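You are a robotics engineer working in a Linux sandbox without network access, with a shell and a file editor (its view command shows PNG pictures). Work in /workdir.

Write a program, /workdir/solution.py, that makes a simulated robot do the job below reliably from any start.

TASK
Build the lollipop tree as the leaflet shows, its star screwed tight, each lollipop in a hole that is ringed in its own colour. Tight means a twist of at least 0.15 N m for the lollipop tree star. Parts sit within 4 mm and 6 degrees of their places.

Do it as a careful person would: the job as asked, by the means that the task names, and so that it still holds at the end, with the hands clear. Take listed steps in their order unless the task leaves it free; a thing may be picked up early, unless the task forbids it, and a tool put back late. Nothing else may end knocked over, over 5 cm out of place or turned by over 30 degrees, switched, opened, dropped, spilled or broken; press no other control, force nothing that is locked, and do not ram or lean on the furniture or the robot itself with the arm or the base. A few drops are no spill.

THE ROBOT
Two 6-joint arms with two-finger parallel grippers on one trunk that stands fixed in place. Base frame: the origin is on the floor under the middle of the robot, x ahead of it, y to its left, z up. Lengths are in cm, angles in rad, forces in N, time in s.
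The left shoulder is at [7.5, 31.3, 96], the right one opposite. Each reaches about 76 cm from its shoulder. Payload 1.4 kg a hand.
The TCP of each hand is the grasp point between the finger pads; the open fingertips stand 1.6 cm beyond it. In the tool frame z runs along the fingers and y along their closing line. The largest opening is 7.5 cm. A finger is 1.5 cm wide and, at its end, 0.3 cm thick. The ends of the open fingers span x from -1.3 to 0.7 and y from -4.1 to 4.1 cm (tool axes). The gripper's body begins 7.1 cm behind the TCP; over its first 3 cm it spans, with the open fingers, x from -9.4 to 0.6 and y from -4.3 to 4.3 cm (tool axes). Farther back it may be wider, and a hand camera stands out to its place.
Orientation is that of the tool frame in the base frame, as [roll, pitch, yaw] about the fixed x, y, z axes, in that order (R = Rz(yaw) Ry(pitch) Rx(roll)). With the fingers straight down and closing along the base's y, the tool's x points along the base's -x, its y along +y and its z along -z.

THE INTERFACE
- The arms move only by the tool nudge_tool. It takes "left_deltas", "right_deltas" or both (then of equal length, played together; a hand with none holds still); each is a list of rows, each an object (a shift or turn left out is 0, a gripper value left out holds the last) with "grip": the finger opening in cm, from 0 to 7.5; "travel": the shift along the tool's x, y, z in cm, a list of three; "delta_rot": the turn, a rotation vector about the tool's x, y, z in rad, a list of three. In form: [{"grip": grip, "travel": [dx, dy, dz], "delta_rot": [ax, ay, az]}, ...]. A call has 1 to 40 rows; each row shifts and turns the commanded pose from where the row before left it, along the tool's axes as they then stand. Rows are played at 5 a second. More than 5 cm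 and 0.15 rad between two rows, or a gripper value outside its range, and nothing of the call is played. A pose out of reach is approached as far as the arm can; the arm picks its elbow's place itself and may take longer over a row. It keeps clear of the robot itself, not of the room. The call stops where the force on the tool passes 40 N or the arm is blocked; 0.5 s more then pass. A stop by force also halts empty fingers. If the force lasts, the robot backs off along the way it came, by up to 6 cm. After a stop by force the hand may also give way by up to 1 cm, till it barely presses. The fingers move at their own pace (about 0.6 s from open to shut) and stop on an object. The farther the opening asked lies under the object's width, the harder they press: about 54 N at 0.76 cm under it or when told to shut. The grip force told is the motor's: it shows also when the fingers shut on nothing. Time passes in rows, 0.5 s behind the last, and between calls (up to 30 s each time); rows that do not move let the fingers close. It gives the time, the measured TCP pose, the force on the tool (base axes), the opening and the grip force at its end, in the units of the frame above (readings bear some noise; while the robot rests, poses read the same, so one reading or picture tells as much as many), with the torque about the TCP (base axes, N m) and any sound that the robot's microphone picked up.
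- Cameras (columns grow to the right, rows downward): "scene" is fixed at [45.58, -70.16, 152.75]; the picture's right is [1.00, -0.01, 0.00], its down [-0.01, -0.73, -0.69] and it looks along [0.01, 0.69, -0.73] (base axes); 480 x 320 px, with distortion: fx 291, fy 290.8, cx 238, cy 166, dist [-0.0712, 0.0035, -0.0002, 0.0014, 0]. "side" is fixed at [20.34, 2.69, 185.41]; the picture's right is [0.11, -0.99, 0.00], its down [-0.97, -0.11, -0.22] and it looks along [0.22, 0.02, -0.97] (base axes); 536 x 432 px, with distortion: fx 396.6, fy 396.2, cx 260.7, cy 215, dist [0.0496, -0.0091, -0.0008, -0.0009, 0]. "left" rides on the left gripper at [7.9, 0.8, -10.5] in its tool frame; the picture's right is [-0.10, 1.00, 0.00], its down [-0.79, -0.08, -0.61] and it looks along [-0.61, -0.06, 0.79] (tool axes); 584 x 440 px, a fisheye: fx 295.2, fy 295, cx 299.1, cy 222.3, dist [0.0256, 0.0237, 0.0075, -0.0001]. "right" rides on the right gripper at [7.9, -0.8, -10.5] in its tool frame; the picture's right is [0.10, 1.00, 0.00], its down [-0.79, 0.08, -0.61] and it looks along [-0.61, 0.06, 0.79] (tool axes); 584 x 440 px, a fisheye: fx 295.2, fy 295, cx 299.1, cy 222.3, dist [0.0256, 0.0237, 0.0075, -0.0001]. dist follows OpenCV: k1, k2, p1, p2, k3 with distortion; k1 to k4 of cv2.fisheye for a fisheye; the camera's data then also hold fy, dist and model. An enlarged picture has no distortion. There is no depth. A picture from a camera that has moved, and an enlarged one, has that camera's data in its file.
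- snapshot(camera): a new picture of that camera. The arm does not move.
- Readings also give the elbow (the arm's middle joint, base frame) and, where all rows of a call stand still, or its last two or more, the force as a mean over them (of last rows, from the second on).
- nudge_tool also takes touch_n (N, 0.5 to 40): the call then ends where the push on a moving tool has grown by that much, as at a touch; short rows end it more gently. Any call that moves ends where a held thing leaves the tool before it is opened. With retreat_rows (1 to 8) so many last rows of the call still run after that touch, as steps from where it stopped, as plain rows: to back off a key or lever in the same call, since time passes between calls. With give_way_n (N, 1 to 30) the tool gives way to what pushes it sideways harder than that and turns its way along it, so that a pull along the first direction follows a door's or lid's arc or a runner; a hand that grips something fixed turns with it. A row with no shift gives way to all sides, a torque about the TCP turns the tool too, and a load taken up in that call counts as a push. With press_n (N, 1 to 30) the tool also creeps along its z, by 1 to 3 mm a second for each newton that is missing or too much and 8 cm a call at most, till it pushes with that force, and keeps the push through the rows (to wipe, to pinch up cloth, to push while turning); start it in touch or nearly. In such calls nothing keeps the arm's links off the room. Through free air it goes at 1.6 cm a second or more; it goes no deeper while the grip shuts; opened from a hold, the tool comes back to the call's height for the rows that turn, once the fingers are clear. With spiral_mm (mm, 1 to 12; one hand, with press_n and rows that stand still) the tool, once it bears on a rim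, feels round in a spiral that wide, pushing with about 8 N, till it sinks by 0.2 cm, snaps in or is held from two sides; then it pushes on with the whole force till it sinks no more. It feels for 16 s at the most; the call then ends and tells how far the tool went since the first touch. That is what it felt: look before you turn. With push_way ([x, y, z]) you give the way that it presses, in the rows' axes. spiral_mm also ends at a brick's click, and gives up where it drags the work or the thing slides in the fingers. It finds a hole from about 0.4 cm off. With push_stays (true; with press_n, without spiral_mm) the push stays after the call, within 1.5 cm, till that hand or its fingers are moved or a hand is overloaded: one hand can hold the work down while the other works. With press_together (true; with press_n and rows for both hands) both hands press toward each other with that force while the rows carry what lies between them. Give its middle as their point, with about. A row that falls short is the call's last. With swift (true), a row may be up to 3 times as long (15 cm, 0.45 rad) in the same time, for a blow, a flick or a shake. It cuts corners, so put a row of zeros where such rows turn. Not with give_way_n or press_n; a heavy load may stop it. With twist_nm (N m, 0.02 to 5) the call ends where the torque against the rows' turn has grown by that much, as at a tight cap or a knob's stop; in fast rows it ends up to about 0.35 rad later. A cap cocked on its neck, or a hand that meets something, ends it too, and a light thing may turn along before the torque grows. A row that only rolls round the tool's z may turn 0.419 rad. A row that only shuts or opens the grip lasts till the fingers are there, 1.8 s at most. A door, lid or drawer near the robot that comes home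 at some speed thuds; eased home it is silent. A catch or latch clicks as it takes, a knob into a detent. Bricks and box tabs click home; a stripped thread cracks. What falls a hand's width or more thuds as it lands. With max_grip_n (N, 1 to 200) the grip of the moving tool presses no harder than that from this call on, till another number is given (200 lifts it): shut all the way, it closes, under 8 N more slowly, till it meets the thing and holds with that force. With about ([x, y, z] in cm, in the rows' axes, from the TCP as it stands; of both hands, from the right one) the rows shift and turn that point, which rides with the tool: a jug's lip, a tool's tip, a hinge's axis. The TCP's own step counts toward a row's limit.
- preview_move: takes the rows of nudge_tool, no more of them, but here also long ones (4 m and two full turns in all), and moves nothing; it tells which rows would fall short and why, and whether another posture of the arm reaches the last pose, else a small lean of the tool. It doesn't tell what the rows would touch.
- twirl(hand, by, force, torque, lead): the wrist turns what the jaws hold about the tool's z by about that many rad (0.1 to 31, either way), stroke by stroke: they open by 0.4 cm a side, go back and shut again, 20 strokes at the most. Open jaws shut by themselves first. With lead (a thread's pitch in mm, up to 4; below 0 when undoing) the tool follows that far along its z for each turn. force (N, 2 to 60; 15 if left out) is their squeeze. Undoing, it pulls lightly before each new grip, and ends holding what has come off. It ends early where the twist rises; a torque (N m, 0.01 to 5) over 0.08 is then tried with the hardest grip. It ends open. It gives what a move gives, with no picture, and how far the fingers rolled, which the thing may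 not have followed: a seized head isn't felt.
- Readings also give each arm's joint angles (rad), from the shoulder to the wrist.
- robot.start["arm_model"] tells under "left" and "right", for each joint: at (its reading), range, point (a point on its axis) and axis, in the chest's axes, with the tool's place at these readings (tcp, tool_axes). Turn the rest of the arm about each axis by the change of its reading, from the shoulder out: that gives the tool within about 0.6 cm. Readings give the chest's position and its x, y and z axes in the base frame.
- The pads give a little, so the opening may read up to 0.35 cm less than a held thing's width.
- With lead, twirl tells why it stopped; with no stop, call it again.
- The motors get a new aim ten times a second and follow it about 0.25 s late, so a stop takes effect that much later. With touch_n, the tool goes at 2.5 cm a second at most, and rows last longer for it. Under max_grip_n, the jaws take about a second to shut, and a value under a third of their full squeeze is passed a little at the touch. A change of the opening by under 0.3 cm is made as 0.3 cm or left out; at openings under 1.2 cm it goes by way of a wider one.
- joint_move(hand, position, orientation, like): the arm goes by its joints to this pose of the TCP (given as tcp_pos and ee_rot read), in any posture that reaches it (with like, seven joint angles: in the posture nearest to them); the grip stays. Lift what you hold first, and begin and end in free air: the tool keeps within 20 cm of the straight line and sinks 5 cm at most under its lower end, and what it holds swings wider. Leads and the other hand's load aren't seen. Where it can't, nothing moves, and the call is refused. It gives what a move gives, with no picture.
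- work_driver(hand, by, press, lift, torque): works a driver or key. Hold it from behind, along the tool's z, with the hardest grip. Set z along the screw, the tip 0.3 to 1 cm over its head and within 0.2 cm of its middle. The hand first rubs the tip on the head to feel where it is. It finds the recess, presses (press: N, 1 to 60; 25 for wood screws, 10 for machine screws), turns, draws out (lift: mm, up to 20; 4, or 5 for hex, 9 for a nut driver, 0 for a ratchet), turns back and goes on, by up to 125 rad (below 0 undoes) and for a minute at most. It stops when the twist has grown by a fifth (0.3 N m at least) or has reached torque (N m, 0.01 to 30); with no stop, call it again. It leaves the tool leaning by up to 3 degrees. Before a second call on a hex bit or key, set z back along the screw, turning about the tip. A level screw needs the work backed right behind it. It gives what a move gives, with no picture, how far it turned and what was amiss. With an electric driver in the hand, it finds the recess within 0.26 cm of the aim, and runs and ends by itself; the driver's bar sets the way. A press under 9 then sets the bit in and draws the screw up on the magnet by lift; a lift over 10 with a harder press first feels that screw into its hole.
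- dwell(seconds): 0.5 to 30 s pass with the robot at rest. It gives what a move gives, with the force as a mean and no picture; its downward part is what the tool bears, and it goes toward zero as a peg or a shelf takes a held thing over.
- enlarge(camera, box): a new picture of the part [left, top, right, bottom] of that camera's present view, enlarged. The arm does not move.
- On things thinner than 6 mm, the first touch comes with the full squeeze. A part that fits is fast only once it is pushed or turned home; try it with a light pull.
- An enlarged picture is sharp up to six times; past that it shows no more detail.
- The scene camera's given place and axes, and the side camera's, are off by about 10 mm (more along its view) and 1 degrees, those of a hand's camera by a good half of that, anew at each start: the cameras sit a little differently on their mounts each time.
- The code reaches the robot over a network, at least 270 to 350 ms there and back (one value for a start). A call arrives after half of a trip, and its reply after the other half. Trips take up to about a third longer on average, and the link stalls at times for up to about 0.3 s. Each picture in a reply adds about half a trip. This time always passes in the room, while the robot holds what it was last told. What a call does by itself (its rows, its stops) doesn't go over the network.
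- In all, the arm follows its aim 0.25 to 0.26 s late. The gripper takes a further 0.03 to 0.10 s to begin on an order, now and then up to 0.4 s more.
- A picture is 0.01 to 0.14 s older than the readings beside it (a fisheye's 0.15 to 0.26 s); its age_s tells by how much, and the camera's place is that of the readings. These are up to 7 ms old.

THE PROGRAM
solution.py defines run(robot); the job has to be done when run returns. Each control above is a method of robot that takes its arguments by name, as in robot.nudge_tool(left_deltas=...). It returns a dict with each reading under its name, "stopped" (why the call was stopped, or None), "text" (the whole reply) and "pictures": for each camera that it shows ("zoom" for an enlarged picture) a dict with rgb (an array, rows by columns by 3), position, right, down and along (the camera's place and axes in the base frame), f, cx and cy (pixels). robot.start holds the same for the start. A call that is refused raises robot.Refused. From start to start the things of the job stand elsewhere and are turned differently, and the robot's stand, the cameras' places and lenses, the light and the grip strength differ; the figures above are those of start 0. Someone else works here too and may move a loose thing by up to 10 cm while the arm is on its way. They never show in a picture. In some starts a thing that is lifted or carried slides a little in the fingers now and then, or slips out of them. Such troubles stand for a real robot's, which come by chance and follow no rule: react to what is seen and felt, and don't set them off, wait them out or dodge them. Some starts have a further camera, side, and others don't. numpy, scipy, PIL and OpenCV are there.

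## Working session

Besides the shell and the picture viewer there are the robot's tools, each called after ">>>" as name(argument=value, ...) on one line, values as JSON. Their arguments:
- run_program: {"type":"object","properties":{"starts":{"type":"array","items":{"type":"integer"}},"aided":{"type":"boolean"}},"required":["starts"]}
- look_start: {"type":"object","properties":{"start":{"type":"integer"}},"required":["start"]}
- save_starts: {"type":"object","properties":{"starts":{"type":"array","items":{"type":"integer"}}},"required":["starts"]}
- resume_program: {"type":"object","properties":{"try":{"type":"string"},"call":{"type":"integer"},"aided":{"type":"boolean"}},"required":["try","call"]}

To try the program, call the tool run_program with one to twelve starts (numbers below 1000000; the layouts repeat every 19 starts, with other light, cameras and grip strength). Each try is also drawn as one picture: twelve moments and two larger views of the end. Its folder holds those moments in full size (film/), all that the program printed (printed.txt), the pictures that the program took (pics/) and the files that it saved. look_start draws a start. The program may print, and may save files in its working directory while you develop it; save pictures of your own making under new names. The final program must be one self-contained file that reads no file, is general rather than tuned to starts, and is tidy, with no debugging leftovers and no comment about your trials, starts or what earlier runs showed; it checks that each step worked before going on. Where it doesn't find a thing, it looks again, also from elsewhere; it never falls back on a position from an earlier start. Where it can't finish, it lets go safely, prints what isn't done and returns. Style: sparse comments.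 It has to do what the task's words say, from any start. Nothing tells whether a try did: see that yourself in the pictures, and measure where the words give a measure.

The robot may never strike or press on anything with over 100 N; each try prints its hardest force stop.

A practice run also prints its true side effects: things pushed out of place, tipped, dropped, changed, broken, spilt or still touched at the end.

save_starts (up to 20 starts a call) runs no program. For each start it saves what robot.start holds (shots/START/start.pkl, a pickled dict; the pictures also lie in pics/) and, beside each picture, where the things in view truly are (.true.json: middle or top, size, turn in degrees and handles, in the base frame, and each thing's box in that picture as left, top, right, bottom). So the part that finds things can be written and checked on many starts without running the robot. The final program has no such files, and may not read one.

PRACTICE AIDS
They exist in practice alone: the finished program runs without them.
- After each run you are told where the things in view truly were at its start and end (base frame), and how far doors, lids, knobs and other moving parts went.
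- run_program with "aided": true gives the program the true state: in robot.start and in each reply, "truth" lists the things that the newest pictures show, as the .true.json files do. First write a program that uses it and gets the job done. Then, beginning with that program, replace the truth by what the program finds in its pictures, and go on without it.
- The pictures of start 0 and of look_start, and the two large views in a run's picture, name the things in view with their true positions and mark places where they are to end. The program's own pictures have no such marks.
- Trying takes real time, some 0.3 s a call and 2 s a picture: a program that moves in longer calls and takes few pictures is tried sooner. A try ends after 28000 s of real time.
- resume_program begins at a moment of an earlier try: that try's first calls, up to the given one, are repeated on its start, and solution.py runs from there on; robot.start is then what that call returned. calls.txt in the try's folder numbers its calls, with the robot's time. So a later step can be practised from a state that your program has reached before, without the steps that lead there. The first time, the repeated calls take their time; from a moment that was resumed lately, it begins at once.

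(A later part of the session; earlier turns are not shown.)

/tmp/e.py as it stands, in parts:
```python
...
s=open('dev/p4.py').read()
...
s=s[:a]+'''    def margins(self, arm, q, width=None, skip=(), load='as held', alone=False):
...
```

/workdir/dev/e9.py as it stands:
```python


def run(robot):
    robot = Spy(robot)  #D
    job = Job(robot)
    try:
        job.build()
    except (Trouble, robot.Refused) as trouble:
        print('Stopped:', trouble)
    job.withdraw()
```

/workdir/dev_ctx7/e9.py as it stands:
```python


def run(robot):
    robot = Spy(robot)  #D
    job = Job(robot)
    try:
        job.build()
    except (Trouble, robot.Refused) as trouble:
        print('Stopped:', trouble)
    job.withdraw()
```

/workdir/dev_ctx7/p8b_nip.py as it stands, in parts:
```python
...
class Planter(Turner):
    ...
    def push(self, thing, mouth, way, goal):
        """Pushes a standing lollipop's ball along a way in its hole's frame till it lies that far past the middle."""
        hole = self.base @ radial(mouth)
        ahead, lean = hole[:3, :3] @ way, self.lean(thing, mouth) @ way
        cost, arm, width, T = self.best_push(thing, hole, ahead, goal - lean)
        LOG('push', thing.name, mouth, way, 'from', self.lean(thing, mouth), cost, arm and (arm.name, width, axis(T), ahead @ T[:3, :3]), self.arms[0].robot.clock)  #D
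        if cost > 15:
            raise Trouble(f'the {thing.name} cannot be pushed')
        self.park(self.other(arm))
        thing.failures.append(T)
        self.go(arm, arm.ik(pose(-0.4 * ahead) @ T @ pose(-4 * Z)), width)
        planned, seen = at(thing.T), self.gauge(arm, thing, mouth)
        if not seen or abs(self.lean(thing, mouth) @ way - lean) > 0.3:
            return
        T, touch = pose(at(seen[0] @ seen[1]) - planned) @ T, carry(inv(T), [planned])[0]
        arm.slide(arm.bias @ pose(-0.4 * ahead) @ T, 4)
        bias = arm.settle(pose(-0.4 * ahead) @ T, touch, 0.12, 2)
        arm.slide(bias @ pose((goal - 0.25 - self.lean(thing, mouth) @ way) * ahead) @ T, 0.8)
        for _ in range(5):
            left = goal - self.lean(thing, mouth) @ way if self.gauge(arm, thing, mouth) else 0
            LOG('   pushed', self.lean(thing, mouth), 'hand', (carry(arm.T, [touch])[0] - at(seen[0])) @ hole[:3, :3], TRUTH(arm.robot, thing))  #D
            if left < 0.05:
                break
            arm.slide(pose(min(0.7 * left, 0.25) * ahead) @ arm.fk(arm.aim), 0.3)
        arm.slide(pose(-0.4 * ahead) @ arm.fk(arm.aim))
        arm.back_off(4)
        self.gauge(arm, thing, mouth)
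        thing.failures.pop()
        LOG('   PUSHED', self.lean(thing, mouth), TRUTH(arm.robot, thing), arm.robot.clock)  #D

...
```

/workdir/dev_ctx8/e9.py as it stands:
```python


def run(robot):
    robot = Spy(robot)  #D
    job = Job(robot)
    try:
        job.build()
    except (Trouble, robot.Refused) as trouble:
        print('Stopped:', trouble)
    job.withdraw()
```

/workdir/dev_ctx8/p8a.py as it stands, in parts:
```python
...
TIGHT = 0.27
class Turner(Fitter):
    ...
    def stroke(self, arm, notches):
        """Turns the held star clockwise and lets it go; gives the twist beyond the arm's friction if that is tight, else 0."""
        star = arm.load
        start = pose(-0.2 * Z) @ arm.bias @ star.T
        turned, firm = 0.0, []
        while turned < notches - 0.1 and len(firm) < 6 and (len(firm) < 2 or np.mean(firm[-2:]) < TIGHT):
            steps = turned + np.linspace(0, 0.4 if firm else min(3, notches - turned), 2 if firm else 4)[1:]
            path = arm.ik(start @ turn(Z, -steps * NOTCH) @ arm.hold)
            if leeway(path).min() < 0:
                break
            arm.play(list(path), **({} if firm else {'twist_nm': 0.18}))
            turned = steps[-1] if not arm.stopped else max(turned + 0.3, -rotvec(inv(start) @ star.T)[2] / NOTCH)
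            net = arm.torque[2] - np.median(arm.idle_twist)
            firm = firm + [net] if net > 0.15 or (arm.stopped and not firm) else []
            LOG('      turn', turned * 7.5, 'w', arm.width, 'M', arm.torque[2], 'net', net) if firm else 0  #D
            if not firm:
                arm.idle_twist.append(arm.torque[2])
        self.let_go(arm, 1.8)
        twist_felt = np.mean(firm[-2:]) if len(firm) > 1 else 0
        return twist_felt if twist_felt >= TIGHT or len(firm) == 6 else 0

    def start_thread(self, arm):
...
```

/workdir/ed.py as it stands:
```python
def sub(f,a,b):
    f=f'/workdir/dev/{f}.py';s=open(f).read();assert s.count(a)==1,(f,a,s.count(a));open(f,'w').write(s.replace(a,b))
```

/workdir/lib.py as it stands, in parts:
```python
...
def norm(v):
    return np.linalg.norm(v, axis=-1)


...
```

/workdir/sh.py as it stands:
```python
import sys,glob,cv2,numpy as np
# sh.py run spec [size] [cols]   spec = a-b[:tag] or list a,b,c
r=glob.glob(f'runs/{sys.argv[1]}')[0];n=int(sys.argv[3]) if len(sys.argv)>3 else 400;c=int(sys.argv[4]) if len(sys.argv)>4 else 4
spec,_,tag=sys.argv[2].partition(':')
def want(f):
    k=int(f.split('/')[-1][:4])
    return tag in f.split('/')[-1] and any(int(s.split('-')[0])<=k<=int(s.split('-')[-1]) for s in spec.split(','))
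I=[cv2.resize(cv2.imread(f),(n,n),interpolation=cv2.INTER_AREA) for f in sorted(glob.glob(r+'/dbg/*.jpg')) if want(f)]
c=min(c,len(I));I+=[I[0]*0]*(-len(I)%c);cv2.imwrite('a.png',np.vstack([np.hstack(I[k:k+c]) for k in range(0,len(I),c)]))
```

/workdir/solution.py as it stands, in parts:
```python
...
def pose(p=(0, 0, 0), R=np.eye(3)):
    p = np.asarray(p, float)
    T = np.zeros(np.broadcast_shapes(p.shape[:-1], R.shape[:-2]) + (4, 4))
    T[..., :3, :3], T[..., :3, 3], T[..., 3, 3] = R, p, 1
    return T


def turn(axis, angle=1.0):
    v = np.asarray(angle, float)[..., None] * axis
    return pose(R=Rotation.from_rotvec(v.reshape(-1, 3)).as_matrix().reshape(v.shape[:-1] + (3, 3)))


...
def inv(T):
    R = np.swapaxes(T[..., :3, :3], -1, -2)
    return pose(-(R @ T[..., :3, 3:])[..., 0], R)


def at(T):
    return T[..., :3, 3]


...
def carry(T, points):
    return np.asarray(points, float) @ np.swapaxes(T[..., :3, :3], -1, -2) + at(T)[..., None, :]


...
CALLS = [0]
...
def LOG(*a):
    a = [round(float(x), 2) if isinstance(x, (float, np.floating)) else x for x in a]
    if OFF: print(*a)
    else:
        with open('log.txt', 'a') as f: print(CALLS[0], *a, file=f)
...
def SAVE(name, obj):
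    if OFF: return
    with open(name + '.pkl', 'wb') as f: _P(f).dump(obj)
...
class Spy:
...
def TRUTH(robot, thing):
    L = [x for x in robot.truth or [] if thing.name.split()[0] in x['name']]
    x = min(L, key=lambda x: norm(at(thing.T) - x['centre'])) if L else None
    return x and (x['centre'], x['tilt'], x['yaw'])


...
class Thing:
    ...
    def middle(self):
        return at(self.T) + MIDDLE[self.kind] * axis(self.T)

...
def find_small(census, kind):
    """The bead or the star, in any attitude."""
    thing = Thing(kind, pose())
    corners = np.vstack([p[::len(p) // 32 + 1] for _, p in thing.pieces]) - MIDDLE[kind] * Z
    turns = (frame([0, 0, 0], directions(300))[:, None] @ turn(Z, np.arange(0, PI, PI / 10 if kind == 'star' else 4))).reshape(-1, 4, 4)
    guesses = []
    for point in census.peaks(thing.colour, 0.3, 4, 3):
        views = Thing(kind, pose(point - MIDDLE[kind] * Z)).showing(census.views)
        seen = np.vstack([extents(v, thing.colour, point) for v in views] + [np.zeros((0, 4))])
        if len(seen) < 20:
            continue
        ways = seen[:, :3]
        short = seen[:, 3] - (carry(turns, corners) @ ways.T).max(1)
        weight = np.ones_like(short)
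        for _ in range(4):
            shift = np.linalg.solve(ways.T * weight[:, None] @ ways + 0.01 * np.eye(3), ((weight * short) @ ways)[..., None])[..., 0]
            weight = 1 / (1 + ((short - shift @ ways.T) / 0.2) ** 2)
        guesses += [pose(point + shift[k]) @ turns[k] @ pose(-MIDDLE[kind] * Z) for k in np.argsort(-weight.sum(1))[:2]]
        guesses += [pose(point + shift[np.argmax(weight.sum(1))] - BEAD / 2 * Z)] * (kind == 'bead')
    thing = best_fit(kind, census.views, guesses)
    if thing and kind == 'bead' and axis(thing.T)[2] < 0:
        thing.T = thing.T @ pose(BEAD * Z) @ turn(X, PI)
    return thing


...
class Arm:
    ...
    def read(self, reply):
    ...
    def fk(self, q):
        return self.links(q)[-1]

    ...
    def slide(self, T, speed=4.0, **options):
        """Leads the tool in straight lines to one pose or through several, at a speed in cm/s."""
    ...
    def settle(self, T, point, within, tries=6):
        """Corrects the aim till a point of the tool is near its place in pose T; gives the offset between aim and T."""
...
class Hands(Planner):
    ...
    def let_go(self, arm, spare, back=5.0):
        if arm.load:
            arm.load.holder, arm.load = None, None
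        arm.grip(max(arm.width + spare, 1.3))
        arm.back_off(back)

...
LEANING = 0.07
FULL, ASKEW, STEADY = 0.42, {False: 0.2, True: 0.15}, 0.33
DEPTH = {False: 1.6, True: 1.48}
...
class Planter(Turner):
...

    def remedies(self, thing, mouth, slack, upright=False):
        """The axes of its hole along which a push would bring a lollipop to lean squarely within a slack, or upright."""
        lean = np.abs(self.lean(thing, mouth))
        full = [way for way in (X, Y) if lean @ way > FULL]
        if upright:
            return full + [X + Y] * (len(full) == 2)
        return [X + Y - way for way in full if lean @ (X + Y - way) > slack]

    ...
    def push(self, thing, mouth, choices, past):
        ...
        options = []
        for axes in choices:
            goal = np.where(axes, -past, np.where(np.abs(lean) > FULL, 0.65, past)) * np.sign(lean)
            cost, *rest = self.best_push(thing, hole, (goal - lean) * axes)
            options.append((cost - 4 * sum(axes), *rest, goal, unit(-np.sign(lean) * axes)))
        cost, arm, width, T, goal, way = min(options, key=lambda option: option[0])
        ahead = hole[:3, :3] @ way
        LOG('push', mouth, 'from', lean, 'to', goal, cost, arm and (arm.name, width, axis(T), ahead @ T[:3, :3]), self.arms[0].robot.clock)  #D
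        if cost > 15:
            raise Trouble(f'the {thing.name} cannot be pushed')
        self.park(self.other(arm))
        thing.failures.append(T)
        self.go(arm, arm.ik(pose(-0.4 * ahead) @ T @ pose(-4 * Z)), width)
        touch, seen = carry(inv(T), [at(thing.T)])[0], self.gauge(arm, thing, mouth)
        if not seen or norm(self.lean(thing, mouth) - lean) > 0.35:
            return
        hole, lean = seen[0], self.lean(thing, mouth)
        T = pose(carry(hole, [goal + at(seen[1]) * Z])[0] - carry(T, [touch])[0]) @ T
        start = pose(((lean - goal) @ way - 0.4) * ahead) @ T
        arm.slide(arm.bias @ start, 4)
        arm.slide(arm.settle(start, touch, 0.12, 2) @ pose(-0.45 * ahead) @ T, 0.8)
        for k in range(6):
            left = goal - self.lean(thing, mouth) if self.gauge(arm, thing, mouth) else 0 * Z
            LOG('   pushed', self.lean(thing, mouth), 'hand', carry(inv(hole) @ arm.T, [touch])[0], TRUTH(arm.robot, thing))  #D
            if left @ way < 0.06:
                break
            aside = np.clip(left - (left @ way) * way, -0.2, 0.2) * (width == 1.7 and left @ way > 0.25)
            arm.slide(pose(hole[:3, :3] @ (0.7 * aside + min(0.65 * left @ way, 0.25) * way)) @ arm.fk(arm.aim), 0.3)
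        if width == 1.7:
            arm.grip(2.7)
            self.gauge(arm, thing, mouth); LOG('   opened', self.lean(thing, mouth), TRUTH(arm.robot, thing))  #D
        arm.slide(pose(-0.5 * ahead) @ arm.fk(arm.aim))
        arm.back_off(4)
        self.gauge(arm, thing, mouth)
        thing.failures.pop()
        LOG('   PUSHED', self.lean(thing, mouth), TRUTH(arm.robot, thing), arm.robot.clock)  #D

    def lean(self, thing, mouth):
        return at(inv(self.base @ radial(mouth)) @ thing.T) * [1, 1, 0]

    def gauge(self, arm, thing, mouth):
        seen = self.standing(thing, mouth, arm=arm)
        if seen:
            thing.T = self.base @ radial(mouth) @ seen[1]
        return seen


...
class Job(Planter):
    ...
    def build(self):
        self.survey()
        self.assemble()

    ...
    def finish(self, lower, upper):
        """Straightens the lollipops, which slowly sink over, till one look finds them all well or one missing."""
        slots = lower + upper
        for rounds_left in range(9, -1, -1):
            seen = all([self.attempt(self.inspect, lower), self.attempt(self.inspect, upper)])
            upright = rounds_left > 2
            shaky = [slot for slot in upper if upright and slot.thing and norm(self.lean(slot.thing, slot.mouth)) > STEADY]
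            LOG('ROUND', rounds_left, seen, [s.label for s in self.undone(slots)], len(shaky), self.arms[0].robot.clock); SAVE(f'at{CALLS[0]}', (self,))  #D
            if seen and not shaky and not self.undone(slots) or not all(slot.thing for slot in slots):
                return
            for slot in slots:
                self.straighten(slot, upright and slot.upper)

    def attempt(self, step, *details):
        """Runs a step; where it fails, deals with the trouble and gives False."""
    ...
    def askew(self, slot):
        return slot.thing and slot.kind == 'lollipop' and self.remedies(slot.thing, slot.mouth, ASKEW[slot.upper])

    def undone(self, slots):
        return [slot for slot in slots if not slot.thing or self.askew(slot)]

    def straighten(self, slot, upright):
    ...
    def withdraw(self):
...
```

```bash
cd /workdir; python - <<'E'
import re,collections
D=collections.defaultdict(list);R=[]
for l in open('runs/053_start9/log.txt'):
    m=re.match(r'(\d+)\s+SEEN (\w+) \[(.*?)\] \[(.*?)\](.*) truth \((\[.*?\]), (\d+)',l)
    if m:
        k=m[2][:3]+' '+' '.join(m[3].split()[:2]);b=[float(x) for x in m[4].split()]
        D[k].append('%5.2f,%5.2f/%s'%(b[0],b[1],m[7]))
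for k,v in D.items(): print('%-16s'%k,' '.join(v))
E
grep -E "TRUTH" runs/053_start9/log.txt | sed -e "s/[()' ]//g" | cut -c1-200; grep SEEN runs/053_start9/log.txt | awk '$1>860 && $1<882' | sed -e 's/  */ /g' | cut -c1-170; sed -n 1,400p runs/053_start9/calls.txt | tail -3; awk '$1>=823 && $1<=855' runs/053_start9/log.txt | grep -vE "tree|ball|SEEN" | head; ls runs/053_start9/dbg | awk -F_ '$1>823 && $1<856' | grep jpg | tr '\n' ' '
```

```text
red 8.8 0.       -0.29,-0.59/6 -0.67,-0.65/8 -0.70,-0.03/6 -0.72, 0.01/6 -0.69,-0.06/6 -0.69,-0.04/6 -0.68,-0.04/6 -0.66,-0.04/6 -0.69,-0.07/6 -0.68,-0.02/6 -0.74,-0.07/6
pur 7.12 5.17     0.68,-0.09/6  0.67,-0.06/6  0.64,-0.05/6  0.69, 0.03/6  0.67, 0.03/6  0.68,-0.01/6  0.63,-0.03/6  0.67, 0.04/6  0.69, 0.01/6  0.71, 0.05/6  0.70, 0.08/6
ora 7.12 -5.17    0.61, 0.15/6  0.61,-0.22/5  0.70, 0.09/5  0.59, 0.04/5  0.66, 0.03/5  0.64, 0.00/5  0.66, 0.02/5  0.61, 0.02/5  0.64, 0.02/5  0.62, 0.02/5  0.59, 0.01/5
blu 2.72 8.37     0.60, 0.14/5  0.59, 0.17/5  0.61,-0.07/5  0.60,-0.10/5  0.67,-0.10/5  0.61,-0.10/5  0.62,-0.09/5  0.57,-0.08/5  0.62,-0.08/5  0.64,-0.07/5  0.59,-0.13/5
gre 2.72 -8.37    0.66,-0.09/6  0.67,-0.05/6  0.66,-0.09/6  0.65,-0.14/6  0.66,-0.10/6  0.65,-0.06/6  0.69,-0.04/6  0.64,-0.08/6  0.65,-0.10/6  0.65,-0.06/6  0.61,-0.05/6
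gre -2.72 8.37    0.57, 0.12/5  0.59, 0.21/5  0.55,-0.04/5  0.57,-0.05/5  0.58,-0.06/5  0.60,-0.07/5  0.60,-0.06/5  0.60,-0.09/5  0.60,-0.05/5  0.59,-0.11/5  0.59,-0.07/5
blu -2.72 -8.37   0.67, 0.00/6  0.67, 0.06/6  0.69, 0.08/6  0.64, 0.10/6  0.68, 0.04/6  0.69, 0.09/6  0.70, 0.09/6  0.71, 0.11/6  0.71, 0.08/6  0.70, 0.07/6  0.70, 0.08/6
ora -7.12 5.17    0.61,-0.09/5  0.61,-0.19/5 -0.07,-0.60/5 -0.09,-0.55/5 -0.08,-0.58/5 -0.08,-0.55/5 -0.08,-0.57/5 -0.08,-0.57/5 -0.09,-0.59/5 -0.10,-0.59/5 -0.09,-0.55/5
pur -7.12 -5.17   0.62, 0.11/5  0.61, 0.13/5  0.61, 0.57/7 -0.03, 0.57/5 -0.03, 0.58/5 -0.04, 0.58/5 -0.02, 0.60/5 -0.01, 0.59/5 -0.02, 0.62/5 -0.01, 0.60/5 -0.03, 0.60/5
red -8.8 0.       0.60, 0.55/7  0.57,-0.11/5  0.61,-0.12/5  0.59,-0.13/5  0.60,-0.13/5  0.61,-0.11/5  0.61,-0.13/5  0.61,-0.13/5  0.57,-0.10/5  0.60,-0.16/5  0.60,-0.13/5
pin 3.25 3.25    -0.68, 0.65/8  0.67, 0.75/9  0.20,-0.01/2  0.23,-0.05/2  0.21,-0.02/2  0.21,-0.02/2  0.23,-0.03/2  0.23,-0.06/2  0.25,-0.03/2  0.21,-0.01/2  0.23,-0.01/2
pin 3.25 -3.25   -0.69, 0.68/9  0.65, 0.65/9 -0.17,-0.29/2 -0.17,-0.30/2 -0.22,-0.27/2 -0.15,-0.25/2 -0.16,-0.29/2 -0.14,-0.24/2 -0.18,-0.31/2 -0.18,-0.30/2 -0.17,-0.27/2
pin -3.25 3.25   -0.68,-0.69/5  0.17, 0.70/6 -0.66,-0.16/1 -0.22,-0.24/1 -0.21,-0.22/1 -0.25,-0.23/1 -0.24,-0.21/1 -0.23,-0.23/1 -0.23,-0.22/1 -0.23,-0.24/1 -0.22,-0.22/1
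pin -3.25 -3.25  -0.58,-0.12/5 -0.07,-0.70/6 -0.23, 0.06/1 -0.24, 0.06/1 -0.20, 0.05/1 -0.19, 0.05/1 -0.18, 0.04/1 -0.19, 0.06/1 -0.21, 0.04/1 -0.19, 0.04/1 -0.21, 0.06/1
913TRUTH3654.9[lol,0,lol,0,lol,0,red,6,ora,5,gre,5,blu,6,pur,5,red,5,ora,5,gre,6,blu,5,pur,6,pin,2,pin,1,pin,2]
940TRUTH3763.0[lol,0,lol,0,lol,0,red,6,ora,5,gre,5,blu,6,pur,5,red,5,ora,5,gre,6,blu,5,pur,6,pin,2,pin,1,pin,2]
967TRUTH3849.5[lol,0,lol,0,lol,0,red,6,ora,5,gre,5,blu,6,pur,5,red,5,ora,5,gre,6,blu,5,pur,6,pin,2,pin,1,pin,2]
994TRUTH3949.3[lol,0,lol,0,lol,0,red,6,ora,5,gre,5,blu,6,pur,5,red,5,ora,5,gre,6,blu,5,pur,6,pin,2,pin,1,pin,2]
871 SEEN red [8.8 0. 0. ] [-0.68 -0.04] [-0.74 -0.03] [-0.62 -0.06] truth ([51.9, 1.9, 80.0], 6, 23.0)
871 SEEN purple [7.12 5.17 0. ] [ 0.63 -0.03] [ 0.74 -0.07] [ 0.62 -0.03] [0.63 0.03] truth ([51.0, 7.3, 80.0], 6, -123.0)
871 SEEN orange [ 7.12 -5.17 0. ] [0.66 0.02] [0.68 0.12] [0.54 0.02] [ 0.66 -0.01] truth ([50.9, -3.4, 80.0], 5, -52.0)
871 SEEN blue [2.72 8.37 0. ] [ 0.62 -0.09] [ 0.62 -0.12] [ 0.61 -0.09] [ 0.63 -0.02] truth ([46.5, 10.6, 80.0], 5, -97.0)
871 SEEN green [ 2.72 -8.37 0. ] [ 0.69 -0.04] [ 0.64 -0.07] [ 0.74 -0.02] truth ([46.2, -6.8, 80.0], 6, -144.0)
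871 SEEN green [-2.72 8.37 0. ] [ 0.6 -0.06] [ 0.6 -0.08] [ 0.59 -0.05] truth ([40.8, 10.7, 80.0], 5, -116.0)
871 SEEN blue [-2.72 -8.37 0. ] [0.7 0.09] [0.7 0.07] [0.66 0.09] [0.76 0.13] truth ([40.7, -6.7, 80.0], 6, 93.0)
871 SEEN orange [-7.12 5.17 0. ] [-0.08 -0.57] [-0.1 -0.57] [-0.07 -0.62] [-0.08 -0.54] truth ([36.7, 7.4, 80.0], 5, -127.0)
871 SEEN purple [-7.12 -5.17 0. ] [-0.02 0.6 ] [-0.06 0.61] [0.01 0.53] [-0.02 0.62] [-0.03 0.59] truth ([36.6, -3.4, 80.0], 5, 114.0)
871 SEEN red [-8.8 0. 0. ] [ 0.61 -0.13] [ 0.55 -0.17] [ 0.6 -0.09] [ 0.62 -0.13] [ 0.63 -0.12] truth ([34.4, 2.1, 80.0], 5, 82.0)
881 SEEN pink [3.25 3.25 9.6 ] [ 0.23 -0.03] [ 0.27 -0.02] [ 0.19 -0.04] truth ([47.3, 5.0, 89.7], 2, -117.0)
881 SEEN pink [ 3.25 -3.25 9.6 ] [-0.16 -0.29] [-0.13 -0.29] [-0.2 -0.29] truth ([46.3, -1.6, 89.7], 2, -73.0)
881 SEEN pink [-3.25 3.25 9.6 ] [-0.24 -0.21] [-0.26 -0.25] [-0.23 -0.18] truth ([40.1, -0.9, 89.7], 1, 17.0)
881 SEEN pink [-3.25 -3.25 9.6 ] [-0.18 0.04] [-0.16 0.05] [-0.2 0.04] truth ([40.1, -0.9, 89.7], 1, 17.0)
398 673.8 s nudge_tool
399 675.6 s nudge_tool
400 677.5 s nudge_tool
823 ROUND 5 True [] 1 3443.4
855 ROUND 4 True [] 1 3513.1
0847_ball.jpg 0855_ball.jpg 
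```

```bash
cd /workdir; cat > t24.py <<'E'
import re,sys,numpy as np
np.set_printoptions(precision=2,suppress=True,linewidth=200)
V=lambda s:np.array([float(x) for x in s.replace(',',' ').split()])
for run in sys.argv[1:]:
  cur=None
  for l in open(f'runs/{run}/log.txt'):
    m=re.match(r"(\d+) push \[(.*?)\] from \[(.*?)\] to \[(.*?)\] (\S+) \('(\w+)', (\S+), array\(\[(.*?)\]\), array\(\[(.*?)\]\)",l)
    if m:
        a,g=V(m[3]),V(m[4]);d=g-a;w=np.where(np.abs(d)>.5*np.abs(d).max(),np.sign(d),0);w/=np.linalg.norm(w)
        side=-np.cross([0,0,1],w);cur=[m[1],m[2],m[6][0],m[7],V(m[9]),a,g];S=[]
    m=re.match(r"\d+\s+pushed \[(.*?)\] hand \[(.*?)\]",l)
    if m and cur:
        b,h=V(m[1]),V(m[2]);S.append('(%.2f %.2f|%.2f %.2f %.2f)'%((b-cur[6])@w,(b-cur[6])@side,(h-b)@w,(h-b)@side,h[2]-5.92))
    m=re.match(r"\d+\s+PUSHED \[(.*?)\]",l)
    if m and cur and cur[3]=='1.7' and '9.6' in cur[1]:
        b=V(m[1]);print(cur[0],cur[2],cur[4][0],'s0 %.2f'%((cur[5]-cur[6])@side),' '.join(S),'=> %.2f %.2f'%((b-cur[6])@w,(b-cur[6])@side))
E
python t24.py 052_start9 053_start9; grep -E "hold .* lollipop" runs/049_start9/log.txt | awk '{print $5,$6,$7,$8,$9,$10}' | grep -E "^(left|right) +\[ ?-?0\." | sort | cut -c1-40 | awk 'NR%3==0' | tr '\n' ';'
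```

```text
73 l 0.83 s0 -0.02 (-0.66 0.23|0.16 -0.02 -0.09) (-0.40 -0.02|0.13 -0.01 -0.08) (-0.06 -0.00|0.08 -0.06 -0.04) => -0.04 -0.00
97 r 0.83 s0 -0.03 (-0.84 -0.06|0.25 -0.00 -0.13) (-0.62 -0.04|0.29 0.01 -0.17) (-0.26 -0.05|0.23 -0.02 -0.13) (-0.08 0.04|0.17 -0.06 -0.20) (-0.15 -0.02|0.24 0.00 -0.20) (0.01 -0.01|0.26 -0.02 -0.25) => 0.22 0.05
120 r 0.83 s0 -0.14 (-0.73 -0.06|0.20 0.08 -0.03) (-0.43 0.08|0.20 0.07 -0.11) (-0.17 0.01|0.16 0.01 -0.11) (-0.06 -0.00|0.16 0.09 -0.09) => 0.00 -0.01
140 r 0.83 s0 0.09 (-0.50 -0.03|-0.01 -0.03 -0.24) (-0.18 -0.03|0.00 -0.01 -0.26) (-0.06 -0.03|0.01 0.01 -0.26) => -0.06 -0.04
173 l 0.83 s0 -0.04 (-0.61 -0.12|0.18 0.09 -0.32) (-0.36 -0.05|0.14 0.06 -0.41) (-0.01 -0.03|0.18 0.11 -0.43) => 0.08 0.02
260 l 0.83 s0 -0.00 (-0.61 0.08|0.14 -0.06 0.00) (-0.35 0.06|0.11 -0.07 -0.04) (-0.14 0.01|0.10 -0.04 -0.04) (0.01 0.05|0.11 -0.04 -0.05) => 0.02 0.04
280 l 1.0 s0 -0.15 (-0.65 -0.08|-0.10 0.17 -0.23) (-0.35 -0.09|-0.12 0.16 -0.23) (-0.02 -0.09|-0.19 0.23 -0.13) => -0.07 -0.07
317 r 1.0 s0 -0.01 (-0.49 -0.24|-0.13 0.30 -0.43) (-0.07 -0.54|-0.25 0.66 -0.45) (-0.02 -0.55|-0.24 0.71 -0.44) => -0.03 -0.52
334 l 0.83 s0 0.03 (-0.69 -0.05|0.10 0.03 -0.35) (-0.35 -0.13|0.02 0.18 -0.34) (-0.08 -0.20|0.04 0.29 -0.30) (-0.04 -0.14|0.00 0.22 -0.33) => -0.05 -0.20
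355 r 0.83 s0 -0.13 (-0.81 0.05|0.27 0.07 0.00) (-0.52 -0.02|0.25 0.09 0.06) (-0.25 -0.00|0.25 0.11 0.10) (-0.08 0.01|0.23 0.05 0.10) (-0.03 0.04|0.25 0.04 0.10) => 0.04 0.03
378 r 0.83 s0 0.18 (-0.48 0.07|0.04 -0.18 -0.18) (-0.29 0.05|0.10 -0.11 -0.20) (-0.05 0.05|0.06 -0.18 -0.19) => -0.06 0.01
393 l 0.83 s0 -0.06 (-0.72 -0.04|0.15 0.08 -0.41) (-0.45 -0.03|0.14 0.07 -0.38) (-0.12 0.08|0.11 0.05 -0.35) (0.53 0.48|-0.41 -0.42 -0.30) => 0.48 0.44
414 r 1.0 s0 0.03 (-0.43 0.01|-0.10 0.00 0.01) (-0.10 -0.03|-0.06 0.06 -0.10) (-0.08 -0.02|-0.08 0.05 -0.10) (-0.04 -0.02|-0.06 0.04 -0.07) => 0.13 0.01
135 r 1.0 s0 0.04 (-0.38 0.00|-0.08 0.02 -0.03) (-0.18 -0.04|-0.11 0.05 -0.06) (-0.02 0.09|-0.12 -0.09 -0.06) => 0.04 0.07
190 l 0.83 s0 -0.04 (-0.82 -0.06|0.23 0.11 -0.47) (-0.57 0.01|0.23 0.12 -0.51) (-0.34 -0.12|0.29 0.15 -0.58) (-0.11 -0.11|0.23 0.13 -0.62) (0.10 0.02|0.13 0.00 -0.60) => 0.07 -0.01
212 l 1.0 s0 0.01 (-0.31 0.17|-0.13 -0.18 -0.29) (-0.06 0.03|-0.12 -0.11 -0.27) => -0.91 -0.20
242 l 1.0 s0 -0.02 (-0.33 0.05|-0.05 -0.08 -0.14) (0.01 -0.15|-0.21 0.10 -0.20) => 0.07 -0.80
289 r 0.83 s0 -0.12 (-0.56 0.02|0.08 0.00 -0.20) (-0.36 0.04|0.07 0.00 -0.22) (-0.07 0.07|0.10 -0.09 -0.22) (-0.08 0.06|0.12 -0.07 -0.24) (-0.07 0.07|0.11 -0.08 -0.24) (0.02 0.05|0.12 -0.07 -0.21) => 0.00 0.02
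312 l 0.83 s0 0.00 (-0.62 -0.03|0.11 0.08 -0.34) (-0.38 0.04|0.12 0.06 -0.33) (-0.05 -0.08|0.05 0.11 -0.34) => -0.82 -0.85
330 l 0.83 s0 -0.04 (-0.64 0.01|0.09 0.04 -0.03) (-0.35 -0.03|0.06 0.08 0.02) (-0.15 -0.03|0.09 0.04 0.05) (-0.02 -0.03|0.05 0.08 0.02) => -0.01 -0.04
471 l 0.83 s0 0.06 (-0.42 0.37|0.05 -0.19 0.00) (0.11 0.66|-0.25 -0.67 -0.03) => 0.12 0.64
506 r 1.0 s0 -0.01 (-0.42 -0.04|-0.07 0.05 -0.01) (-0.05 -0.10|-0.18 0.07 -0.09) => -0.05 -0.11
523 r 1.0 s0 0.00 (-0.53 0.01|-0.20 0.07 -0.20) (-0.37 0.02|-0.13 0.10 -0.29) (-0.06 0.03|-0.17 -0.01 -0.45) (-0.05 0.03|-0.18 -0.01 -0.46) => -0.06 -0.01
559 l 0.83 s0 -0.01 (-0.69 -0.06|0.17 0.09 -0.37) (-0.38 -0.02|0.17 0.07 -0.28) (-0.01 0.18|-0.03 -0.12 -0.28) => 0.53 0.09
578 l 1.0 s0 -0.09 (-0.63 0.28|0.00 -0.19 -0.33) (-0.37 0.22|0.03 -0.18 -0.35) (-0.01 0.23|-0.13 -0.29 -0.35) => 0.04 0.56
594 r 0.83 s0 0.04 (-0.56 0.20|0.13 -0.12 -0.34) (-0.34 0.08|0.10 -0.12 -0.38) (0.25 0.54|-0.21 -0.69 -0.41) => 0.23 0.56
613 l 0.83 s0 0.23 (-0.55 -0.06|0.13 0.08 -0.30) (-0.27 0.02|0.07 0.02 -0.30) (-0.04 0.07|0.06 -0.03 -0.27) => -0.03 0.49
632 r 0.83 s0 0.09 (-0.65 0.20|0.11 -0.19 -0.23) (-0.36 0.12|0.11 -0.16 -0.19) (-0.22 -0.02|0.15 -0.15 -0.18) (-0.04 -0.08|0.14 -0.13 -0.21) => -0.04 -0.10
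713 l 1.0 s0 0.02 (-0.41 0.04|-0.03 -0.14 -0.20) (0.51 0.56|-0.70 -0.63 -0.27) => 0.52 0.57
726 l 0.83 s0 -0.08 (-0.72 -0.08|0.17 0.13 -0.39) (-0.43 -0.08|0.14 0.17 -0.39) (-0.07 -0.08|0.09 0.26 -0.35) (-0.06 -0.08|0.09 0.25 -0.36) => -0.04 -0.07
745 r 0.83 s0 0.04 (-0.62 0.18|0.08 -0.15 -0.38) (-0.41 0.04|0.10 -0.12 -0.46) (-0.06 0.02|0.06 -0.15 -0.46) (-0.05 0.01|0.05 -0.14 -0.47) => 0.06 -0.09
```

```bash
cd /workdir; awk '$1>=101 && $1<=350' runs/053_start9/log.txt | grep -E "^[0-9]+ push|   tree" | sed -e 's/array//g' -e 's/  */ /g' | awk '{ if ($2=="push") printf "\n%s:", substr($0,1,150); else {s=$0; sub(/.*\] \[/,"",s); sub(/\].*/,"",s); n=split(s,a," "); printf " %s/%.1f,%.1f,%.1f", $1,a[1],a[2],a[3]} }' | cut -c1-330
```

```text
 101/-0.2,-0.1,-0.4
101 push [3.25 3.25 9.6 ] from [-0.68 0.65 0. ] to [-0.65 -0.16 0. ] 2.6 ('right', 0, ([ 0.25, 0.24, -0.94]), ([ 1., -0., 0.])) 2289.6: 106/-0.1,0.3,-5.1 111/0.1,0.2,-5.0 113/0.0,0.2,-4.9 115/0.1,0.2,-5.0 118/-0.1,0.2,-4.9
118 push [3.25 3.25 9.6 ] from [-0.63 -0.13 0. ] to [ 0.16 -0.16 0. ] 10.29 ('left', 3.5, ([ 0.16, -0.74, -0.65]), ([-0.34, 0.85, -0.4 ])) 2317.5: 123/-0.3,-0.1,-5.1 128/-0.4,-0.1,-5.0 130/-0.4,-0.1,-5.1 132/-0.4,-0.2,-5.0 135/-0.4,-0.2,-5.0
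135 push [3.25 3.25 9.6 ] from [0.12 0.83 0. ] to [ 0.16 -0.16 0. ] 0.32 ('right', 1.7, ([ 0.25, 0.24, -0.94]), ([1., 0., 0.])) 2344.1: 140/-0.3,0.1,-4.9 145/-0.1,0.1,-5.0 147/-0.1,0.1,-4.9 149/-0.1,0.1,-5.0 151/-0.1,0.1,-5.0 154/-0.1,0.2,-5.0
154 push [ 3.25 -3.25 9.6 ] from [-0.69 0.68 0. ] to [-0.65 -0.16 0. ] 2.45 ('right', 3.5, ([ 0.09, 0.33, -0.94]), ([-0.05, 0.96, -0.29])) 2373.0: 157/0.2,0.2,-4.9 162/0.2,0.2,-5.0 164/0.2,0.2,-5.1 166/0.2,0.2,-5.0 168/0.2,0.2,-5.1 170/0.1,0.2,-5.0 173/0.1,0.2,-4.9
173 push [ 3.25 -3.25 9.6 ] from [-0.64 -0.22 0. ] to [ 0.16 -0.16 0. ] 1.82 ('right', 3.5, ([ 0.25, 0.24, -0.94]), ([-0., -1., 0.])) 2396.6: 176/0.1,-0.2,-4.9 181/0.1,-0.3,-5.0 183/0.1,-0.2,-5.0 185/0.1,-0.2,-5.0 187/0.1,-0.2,-5.0 190/0.1,-0.2,-5.0
190 push [ 3.25 -3.25 9.6 ] from [ 0.12 -0.83 0. ] to [0.16 0.16 0. ] -1.47 ('left', 1.7, ([ 0.6 , 0.18, -0.78]), ([0.83, 0. , 0.55])) 2420.0: 195/0.1,0.1,-5.0 199/0.5,0.1,-4.9 201/0.6,0.3,-4.9 203/0.5,0.0,-5.0 205/0.7,0.4,-4.9 207/0.5,0.3,-5.0 209/0.6,0.3,-5.0 212/0.3,0.4,-4.9
212 push [-3.25 3.25 9.6 ] from [-0.68 -0.69 0. ] to [0.16 0.16 0. ] -4.15 ('left', 1.7, ([-0.01, -0.34, -0.94]), ([ 1., 0., -0.])) 2453.9: 215/-0.4,-0.1,-5.0 220/-0.5,-0.1,-5.1 222/-0.5,-0.0,-5.1 224/-0.6,-0.1,-5.1 227/-0.4,-0.1,-5.1
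227 push [-3.25 3.25 9.6 ] from [-0.62 -0.34 0. ] to [ 0.16 -0.16 0. ] 2.16 ('left', 3.5, ([-0.06, -0.44, -0.9 ]), ([ 0.1 , 0.96, -0.28])) 2477.3: 230/-0.3,-0.0,-5.1 235/-0.5,-0.1,-5.1 237/-0.4,-0.1,-5.1 239/-0.6,0.0,-5.1 242/-0.6,-0.1,-5.1
242 push [-3.25 3.25 9.6 ] from [ 0.14 -0.71 0. ] to [0.16 0.16 0. ] -1.55 ('left', 1.7, ([ 0.12, -0.12, -0.99]), ([ 1., 0., -0.])) 2496.3: 245/-0.2,0.0,-5.1 250/-0.2,-0.1,-5.1 252/-0.2,-0.0,-5.1 254/-0.3,-0.0,-5.1 257/-0.2,0.0,-5.1
257 push [-3.25 3.25 9.6 ] from [-0.64 0.23 0. ] to [0.16 0.16 0. ] 2.19 ('left', 3.5, ([-0.06, -0.44, -0.9 ]), ([ 0.1 , 0.96, -0.28])) 2515.2: 260/-0.3,0.1,-5.1 265/-0.4,-0.0,-5.1 267/-0.5,-0.3,-5.0 270/-0.5,-0.2,-5.1
270 push [-3.25 -3.25 9.6 ] from [-0.58 -0.12 0. ] to [ 0.16 -0.16 0. ] 2.15 ('right', 3.5, ([-0.04, 0.44, -0.9 ]), ([ 0.1 , -0.96, -0.28])) 2532.2: 275/-0.2,-0.2,-5.0 280/-0.2,-0.2,-5.2 282/-0.2,-0.2,-5.2 284/-0.1,-0.2,-5.2 286/-0.2,-0.2,-5.2 289/-0.3,-0.3,-5.3
289 push [-3.25 -3.25 9.6 ] from [ 0.53 -0.62 0. ] to [0.65 0.16 0. ] -1.58 ('right', 1.7, ([ 0.48, -0.3 , -0.82]), ([0.83, 0. , 0.55])) 2557.7: 292/-0.5,-0.2,-5.3 297/-0.4,-0.4,-5.5 299/-0.5,-0.6,-5.5 301/-0.4,-1.1,-5.5 303/-0.3,-0.9,-5.5 305/-0.3,-1.0,-5.5 307/-0.3,-0.5,-5.4 309/-0.2,-0.2,-5.2 312/-0.3,-0.2,-5.2
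312 push [-3.25 -3.25 9.6 ] from [0.67 0.16 0. ] to [-0.16 0.16 0. ] -1.52 ('left', 1.7, ([ 0.6 , 0.18, -0.78]), ([0.83, 0. , 0.55])) 2591.9: 317/-0.2,-0.0,-5.3 321/-0.2,-0.0,-5.2 323/-0.3,-0.0,-5.2 325/-0.2,-0.1,-5.2 327/-0.2,-0.1,-5.2 330/-0.3,-0.2,-5.3
330 push [-3.25 -3.25 9.6 ] from [ 0.66 -0.69 0. ] to [-0.16 -0.65 0. ] -1.79 ('left', 1.7, ([ 0.6 , 0.18, -0.78]), ([0.83, 0. , 0.55])) 2621.3: 333/-0.3,-0.1,-5.3 337/-0.3,-0.1,-5.3 339/-0.3,-0.1,-5.3 341/-0.3,-0.1,-5.2 343/-0.2,-0.1,-5.3 345/-0.2,-0.1,-5.3 348/-0.3,-0.1,-5.3
```

```bash
cd /workdir; python sh.py 053_start9 295-312 400 4; ls runs/053_start9/dbg | awk -F_ '$1>294 && $1<313' | grep jpg | tr '\n' ' '
```

```text
0297_ball.jpg 0299_ball.jpg 0301_ball.jpg 0303_ball.jpg 0305_ball.jpg 0307_ball.jpg 0309_ball.jpg 0312_ball.jpg 
```

```bash
cd /workdir; export OMP_NUM_THREADS=1 OPENBLAS_NUM_THREADS=1
python - <<'E'
from ed import sub
sub('p8b', "FULL, ASKEW, STEADY = 0.42, {False: 0.2, True: 0.15}, 0.33", "FULL, ASKEW = 0.42, {False: 0.2, True: 0.15}")
sub('p8b', "        if cost > 15:\n", "        if cost > (12 if mouth[2] else 6):\n")
sub('p8b', '''        hole, lean = seen[0], self.lean(thing, mouth)
        T = pose(carry(hole, [goal + at(seen[1]) * Z])[0] - carry(T, [touch])[0]) @ T
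        start = pose(((lean - goal) @ way - 0.4) * ahead) @ T
        arm.slide(arm.bias @ start, 4)
        arm.slide(arm.settle(start, touch, 0.12, 2) @ pose(-0.45 * ahead) @ T, 0.8)
        for k in range(6):
            left = goal - self.lean(thing, mouth) if self.gauge(arm, thing, mouth) else 0 * Z
            LOG('   pushed', self.lean(thing, mouth), 'hand', carry(inv(hole) @ arm.T, [touch])[0], TRUTH(arm.robot, thing))  #D
            if left @ way < 0.06:
                break
            aside = np.clip(left - (left @ way) * way, -0.2, 0.2) * (width == 1.7 and left @ way > 0.25)
            arm.slide(pose(hole[:3, :3] @ (0.7 * aside + min(0.65 * left @ way, 0.25) * way)) @ arm.fk(arm.aim), 0.3)
''', '''        hole, lean, target = seen[0], self.lean(thing, mouth), goal + at(seen[1]) * Z
        start = pose(carry(hole, [target + ((lean - goal) @ way - 0.4) * way])[0] - carry(T, [touch])[0]) @ T
        lacking = lambda: target - carry(inv(hole) @ arm.T, [touch])[0]
        across = lambda miss: np.clip(0.6 * (miss - (miss @ way) * way), -0.2, 0.2)
        nudge = lambda shift, speed: arm.slide(pose(hole[:3, :3] @ shift) @ arm.fk(arm.aim), speed)
        arm.slide(arm.bias @ start, 4)
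        arm.settle(start, touch, 0.2, 1)
        for _ in range(7):
            if lacking() @ way > 0.5:
                nudge(across(lacking()) + min(lacking() @ way - 0.35, 0.28) * way, 0.8)
                LOG('      run-up', lacking())  #D
        for _ in range(6):
            left = goal - self.lean(thing, mouth) if self.gauge(arm, thing, mouth) else 0 * Z
            LOG('   pushed', self.lean(thing, mouth), 'hand', carry(inv(hole) @ arm.T, [touch])[0], TRUTH(arm.robot, thing))  #D
            if left @ way < 0.06:
                break
            nudge(across(left * (width == 1.7) + lacking() * Z) * (left @ way > 0.25) + min(0.6 * left @ way, 0.2) * way, 0.3)
''')
sub('p9', '''            upright = rounds_left > 2
            shaky = [slot for slot in upper if upright and slot.thing and norm(self.lean(slot.thing, slot.mouth)) > STEADY]
            LOG('ROUND', rounds_left, seen, [s.label for s in self.undone(slots)], len(shaky), self.arms[0].robot.clock); SAVE(f'at{CALLS[0]}', (self,))  #D
            if seen and not shaky and not self.undone(slots) or not all(slot.thing for slot in slots):
                return
            for slot in slots:
                self.straighten(slot, upright and slot.upper)
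''', '''            if not all(slot.thing for slot in slots):
                return
            # On the tier even a square lean is close to the limit, so those are set upright while there is time.
            todo = [(slot, slot.upper and rounds_left > 1) for slot in slots]
            todo = [(slot, upright) for slot, upright in todo if self.remedies(slot.thing, slot.mouth, upright)]
            LOG('ROUND', rounds_left, seen, [s.label for s, _ in todo], self.arms[0].robot.clock); SAVE(f'at{CALLS[0]}', (self,))  #D
            if seen and not todo:
                return
            # A push away from the trunk is apt to shake the tree, so those come before the others on the tier.
            for slot, upright in sorted(todo, key=lambda item: item[1] and 1 + (self.lean(item[0].thing, item[0].mouth)[0] > -FULL)):
                self.straighten(slot, upright)
''')
sub('p9', "for rounds_left in range(9, -1, -1):", "for rounds_left in range(7, -1, -1):")
sub('p9', '''        """Straightens the lollipops, which slowly sink over, till one look finds them all well or one missing."""''',
'''        """Straightens the lollipops, which a jolt may upset again, till one look finds them all well or one missing."""''')
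sub('p9', "self.remedies(slot.thing, slot.mouth, ASKEW[slot.upper])", "self.remedies(slot.thing, slot.mouth)")
sub('p9', '''        for _ in range(4):
            choices = slot.thing and self.remedies(slot.thing, slot.mouth, 0.7 * ASKEW[slot.upper], upright)
            if choices and self.attempt(self.push, slot.thing, slot.mouth, choices, 0.16 if upright else 0.08):
''', '''        for _ in range(5):
            choices = slot.thing and self.remedies(slot.thing, slot.mouth, upright)
            if choices and self.attempt(self.push, slot.thing, slot.mouth, choices, 0.16 if upright else 0.05):
''')
sub('p8b', '''    def remedies(self, thing, mouth, slack, upright=False):
        """The axes of its hole along which a push would bring a lollipop to lean squarely within a slack, or upright."""''',
'''    def remedies(self, thing, mouth, upright=False):
        """The axes of its hole along which a push would bring a lollipop nearer to leaning squarely, or to standing upright."""''')
sub('p8b', "lean @ (X + Y - way) > slack]", "lean @ (X + Y - way) > ASKEW[mouth[2] > 0]]")
sub('p8a', '''        self.let_go(arm, 1.8)
        twist_felt = np.mean(firm[-2:]) if len(firm) > 1 else 0
        return twist_felt if twist_felt >= TIGHT or len(firm) == 6 else 0
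''', '''        tight = len(firm) == 6 or len(firm) > 1 and np.mean(firm[-2:]) >= TIGHT
        if tight:
            # The trunk has been turned to the end of its play in the base; this eases it back to the middle.
            arm.slide(pose(at(start)) @ turn(Z, 0.065) @ pose(-at(star.T)) @ arm.T)
        self.let_go(arm, 1.8)
        return tight
''')
sub('p8a', '''gives the twist beyond the arm's friction if that is tight, else 0."""''', '''tells whether the twist beyond the arm's friction was tight."""''')
open('dev/e9.py','w').write('''

def run(robot):
    robot = Spy(robot)  #D
    job = Job(robot)
    try:
        job.build()
    except Exception as trouble:
        print('Stopped:', trouble)
        LOG(traceback.format_exc())  #D
    job.withdraw()
    LOG('END', robot.clock, [(x['name'][:3], x['tilt']) for x in robot.truth or []])  #D
''')
E
./build.sh dev/e9.py; python -c "
import ast;ast.parse(open('solution.py').read())"; python -m pyflakes solution.py 2>&1 | head; sed -n '/def stroke/,/def start_thread/p' dev/p8a.py
```

```text
python3.13: No module named pyflakes
    def stroke(self, arm, notches):
        """Turns the held star clockwise and lets it go; tells whether the twist beyond the arm's friction was tight."""
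        star = arm.load
        start = pose(-0.2 * Z) @ arm.bias @ star.T
        turned, firm = 0.0, []
        while turned < notches - 0.1 and len(firm) < 6 and (len(firm) < 2 or np.mean(firm[-2:]) < TIGHT):
            steps = turned + np.linspace(0, 0.4 if firm else min(3, notches - turned), 2 if firm else 4)[1:]
            path = arm.ik(start @ turn(Z, -steps * NOTCH) @ arm.hold)
            if leeway(path).min() < 0:
                break
            arm.play(list(path), **({} if firm else {'twist_nm': 0.18}))
            turned = steps[-1] if not arm.stopped else max(turned + 0.3, -rotvec(inv(start) @ star.T)[2] / NOTCH)
            net = arm.torque[2] - np.median(arm.idle_twist)
            firm = firm + [net] if net > 0.15 or (arm.stopped and not firm) else []
            LOG('      turn', turned * 7.5, 'w', arm.width, 'M', arm.torque[2], 'net', net) if firm else 0  #D
            if not firm:
                arm.idle_twist.append(arm.torque[2])
        tight = len(firm) == 6 or len(firm) > 1 and np.mean(firm[-2:]) >= TIGHT
        if tight:
            # The trunk has been turned to the end of its play in the base; this eases it back to the middle.
            arm.slide(pose(at(start)) @ turn(Z, 0.065) @ pose(-at(star.T)) @ arm.T)
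        self.let_go(arm, 1.8)
        return tight

    def start_thread(self, arm):
```

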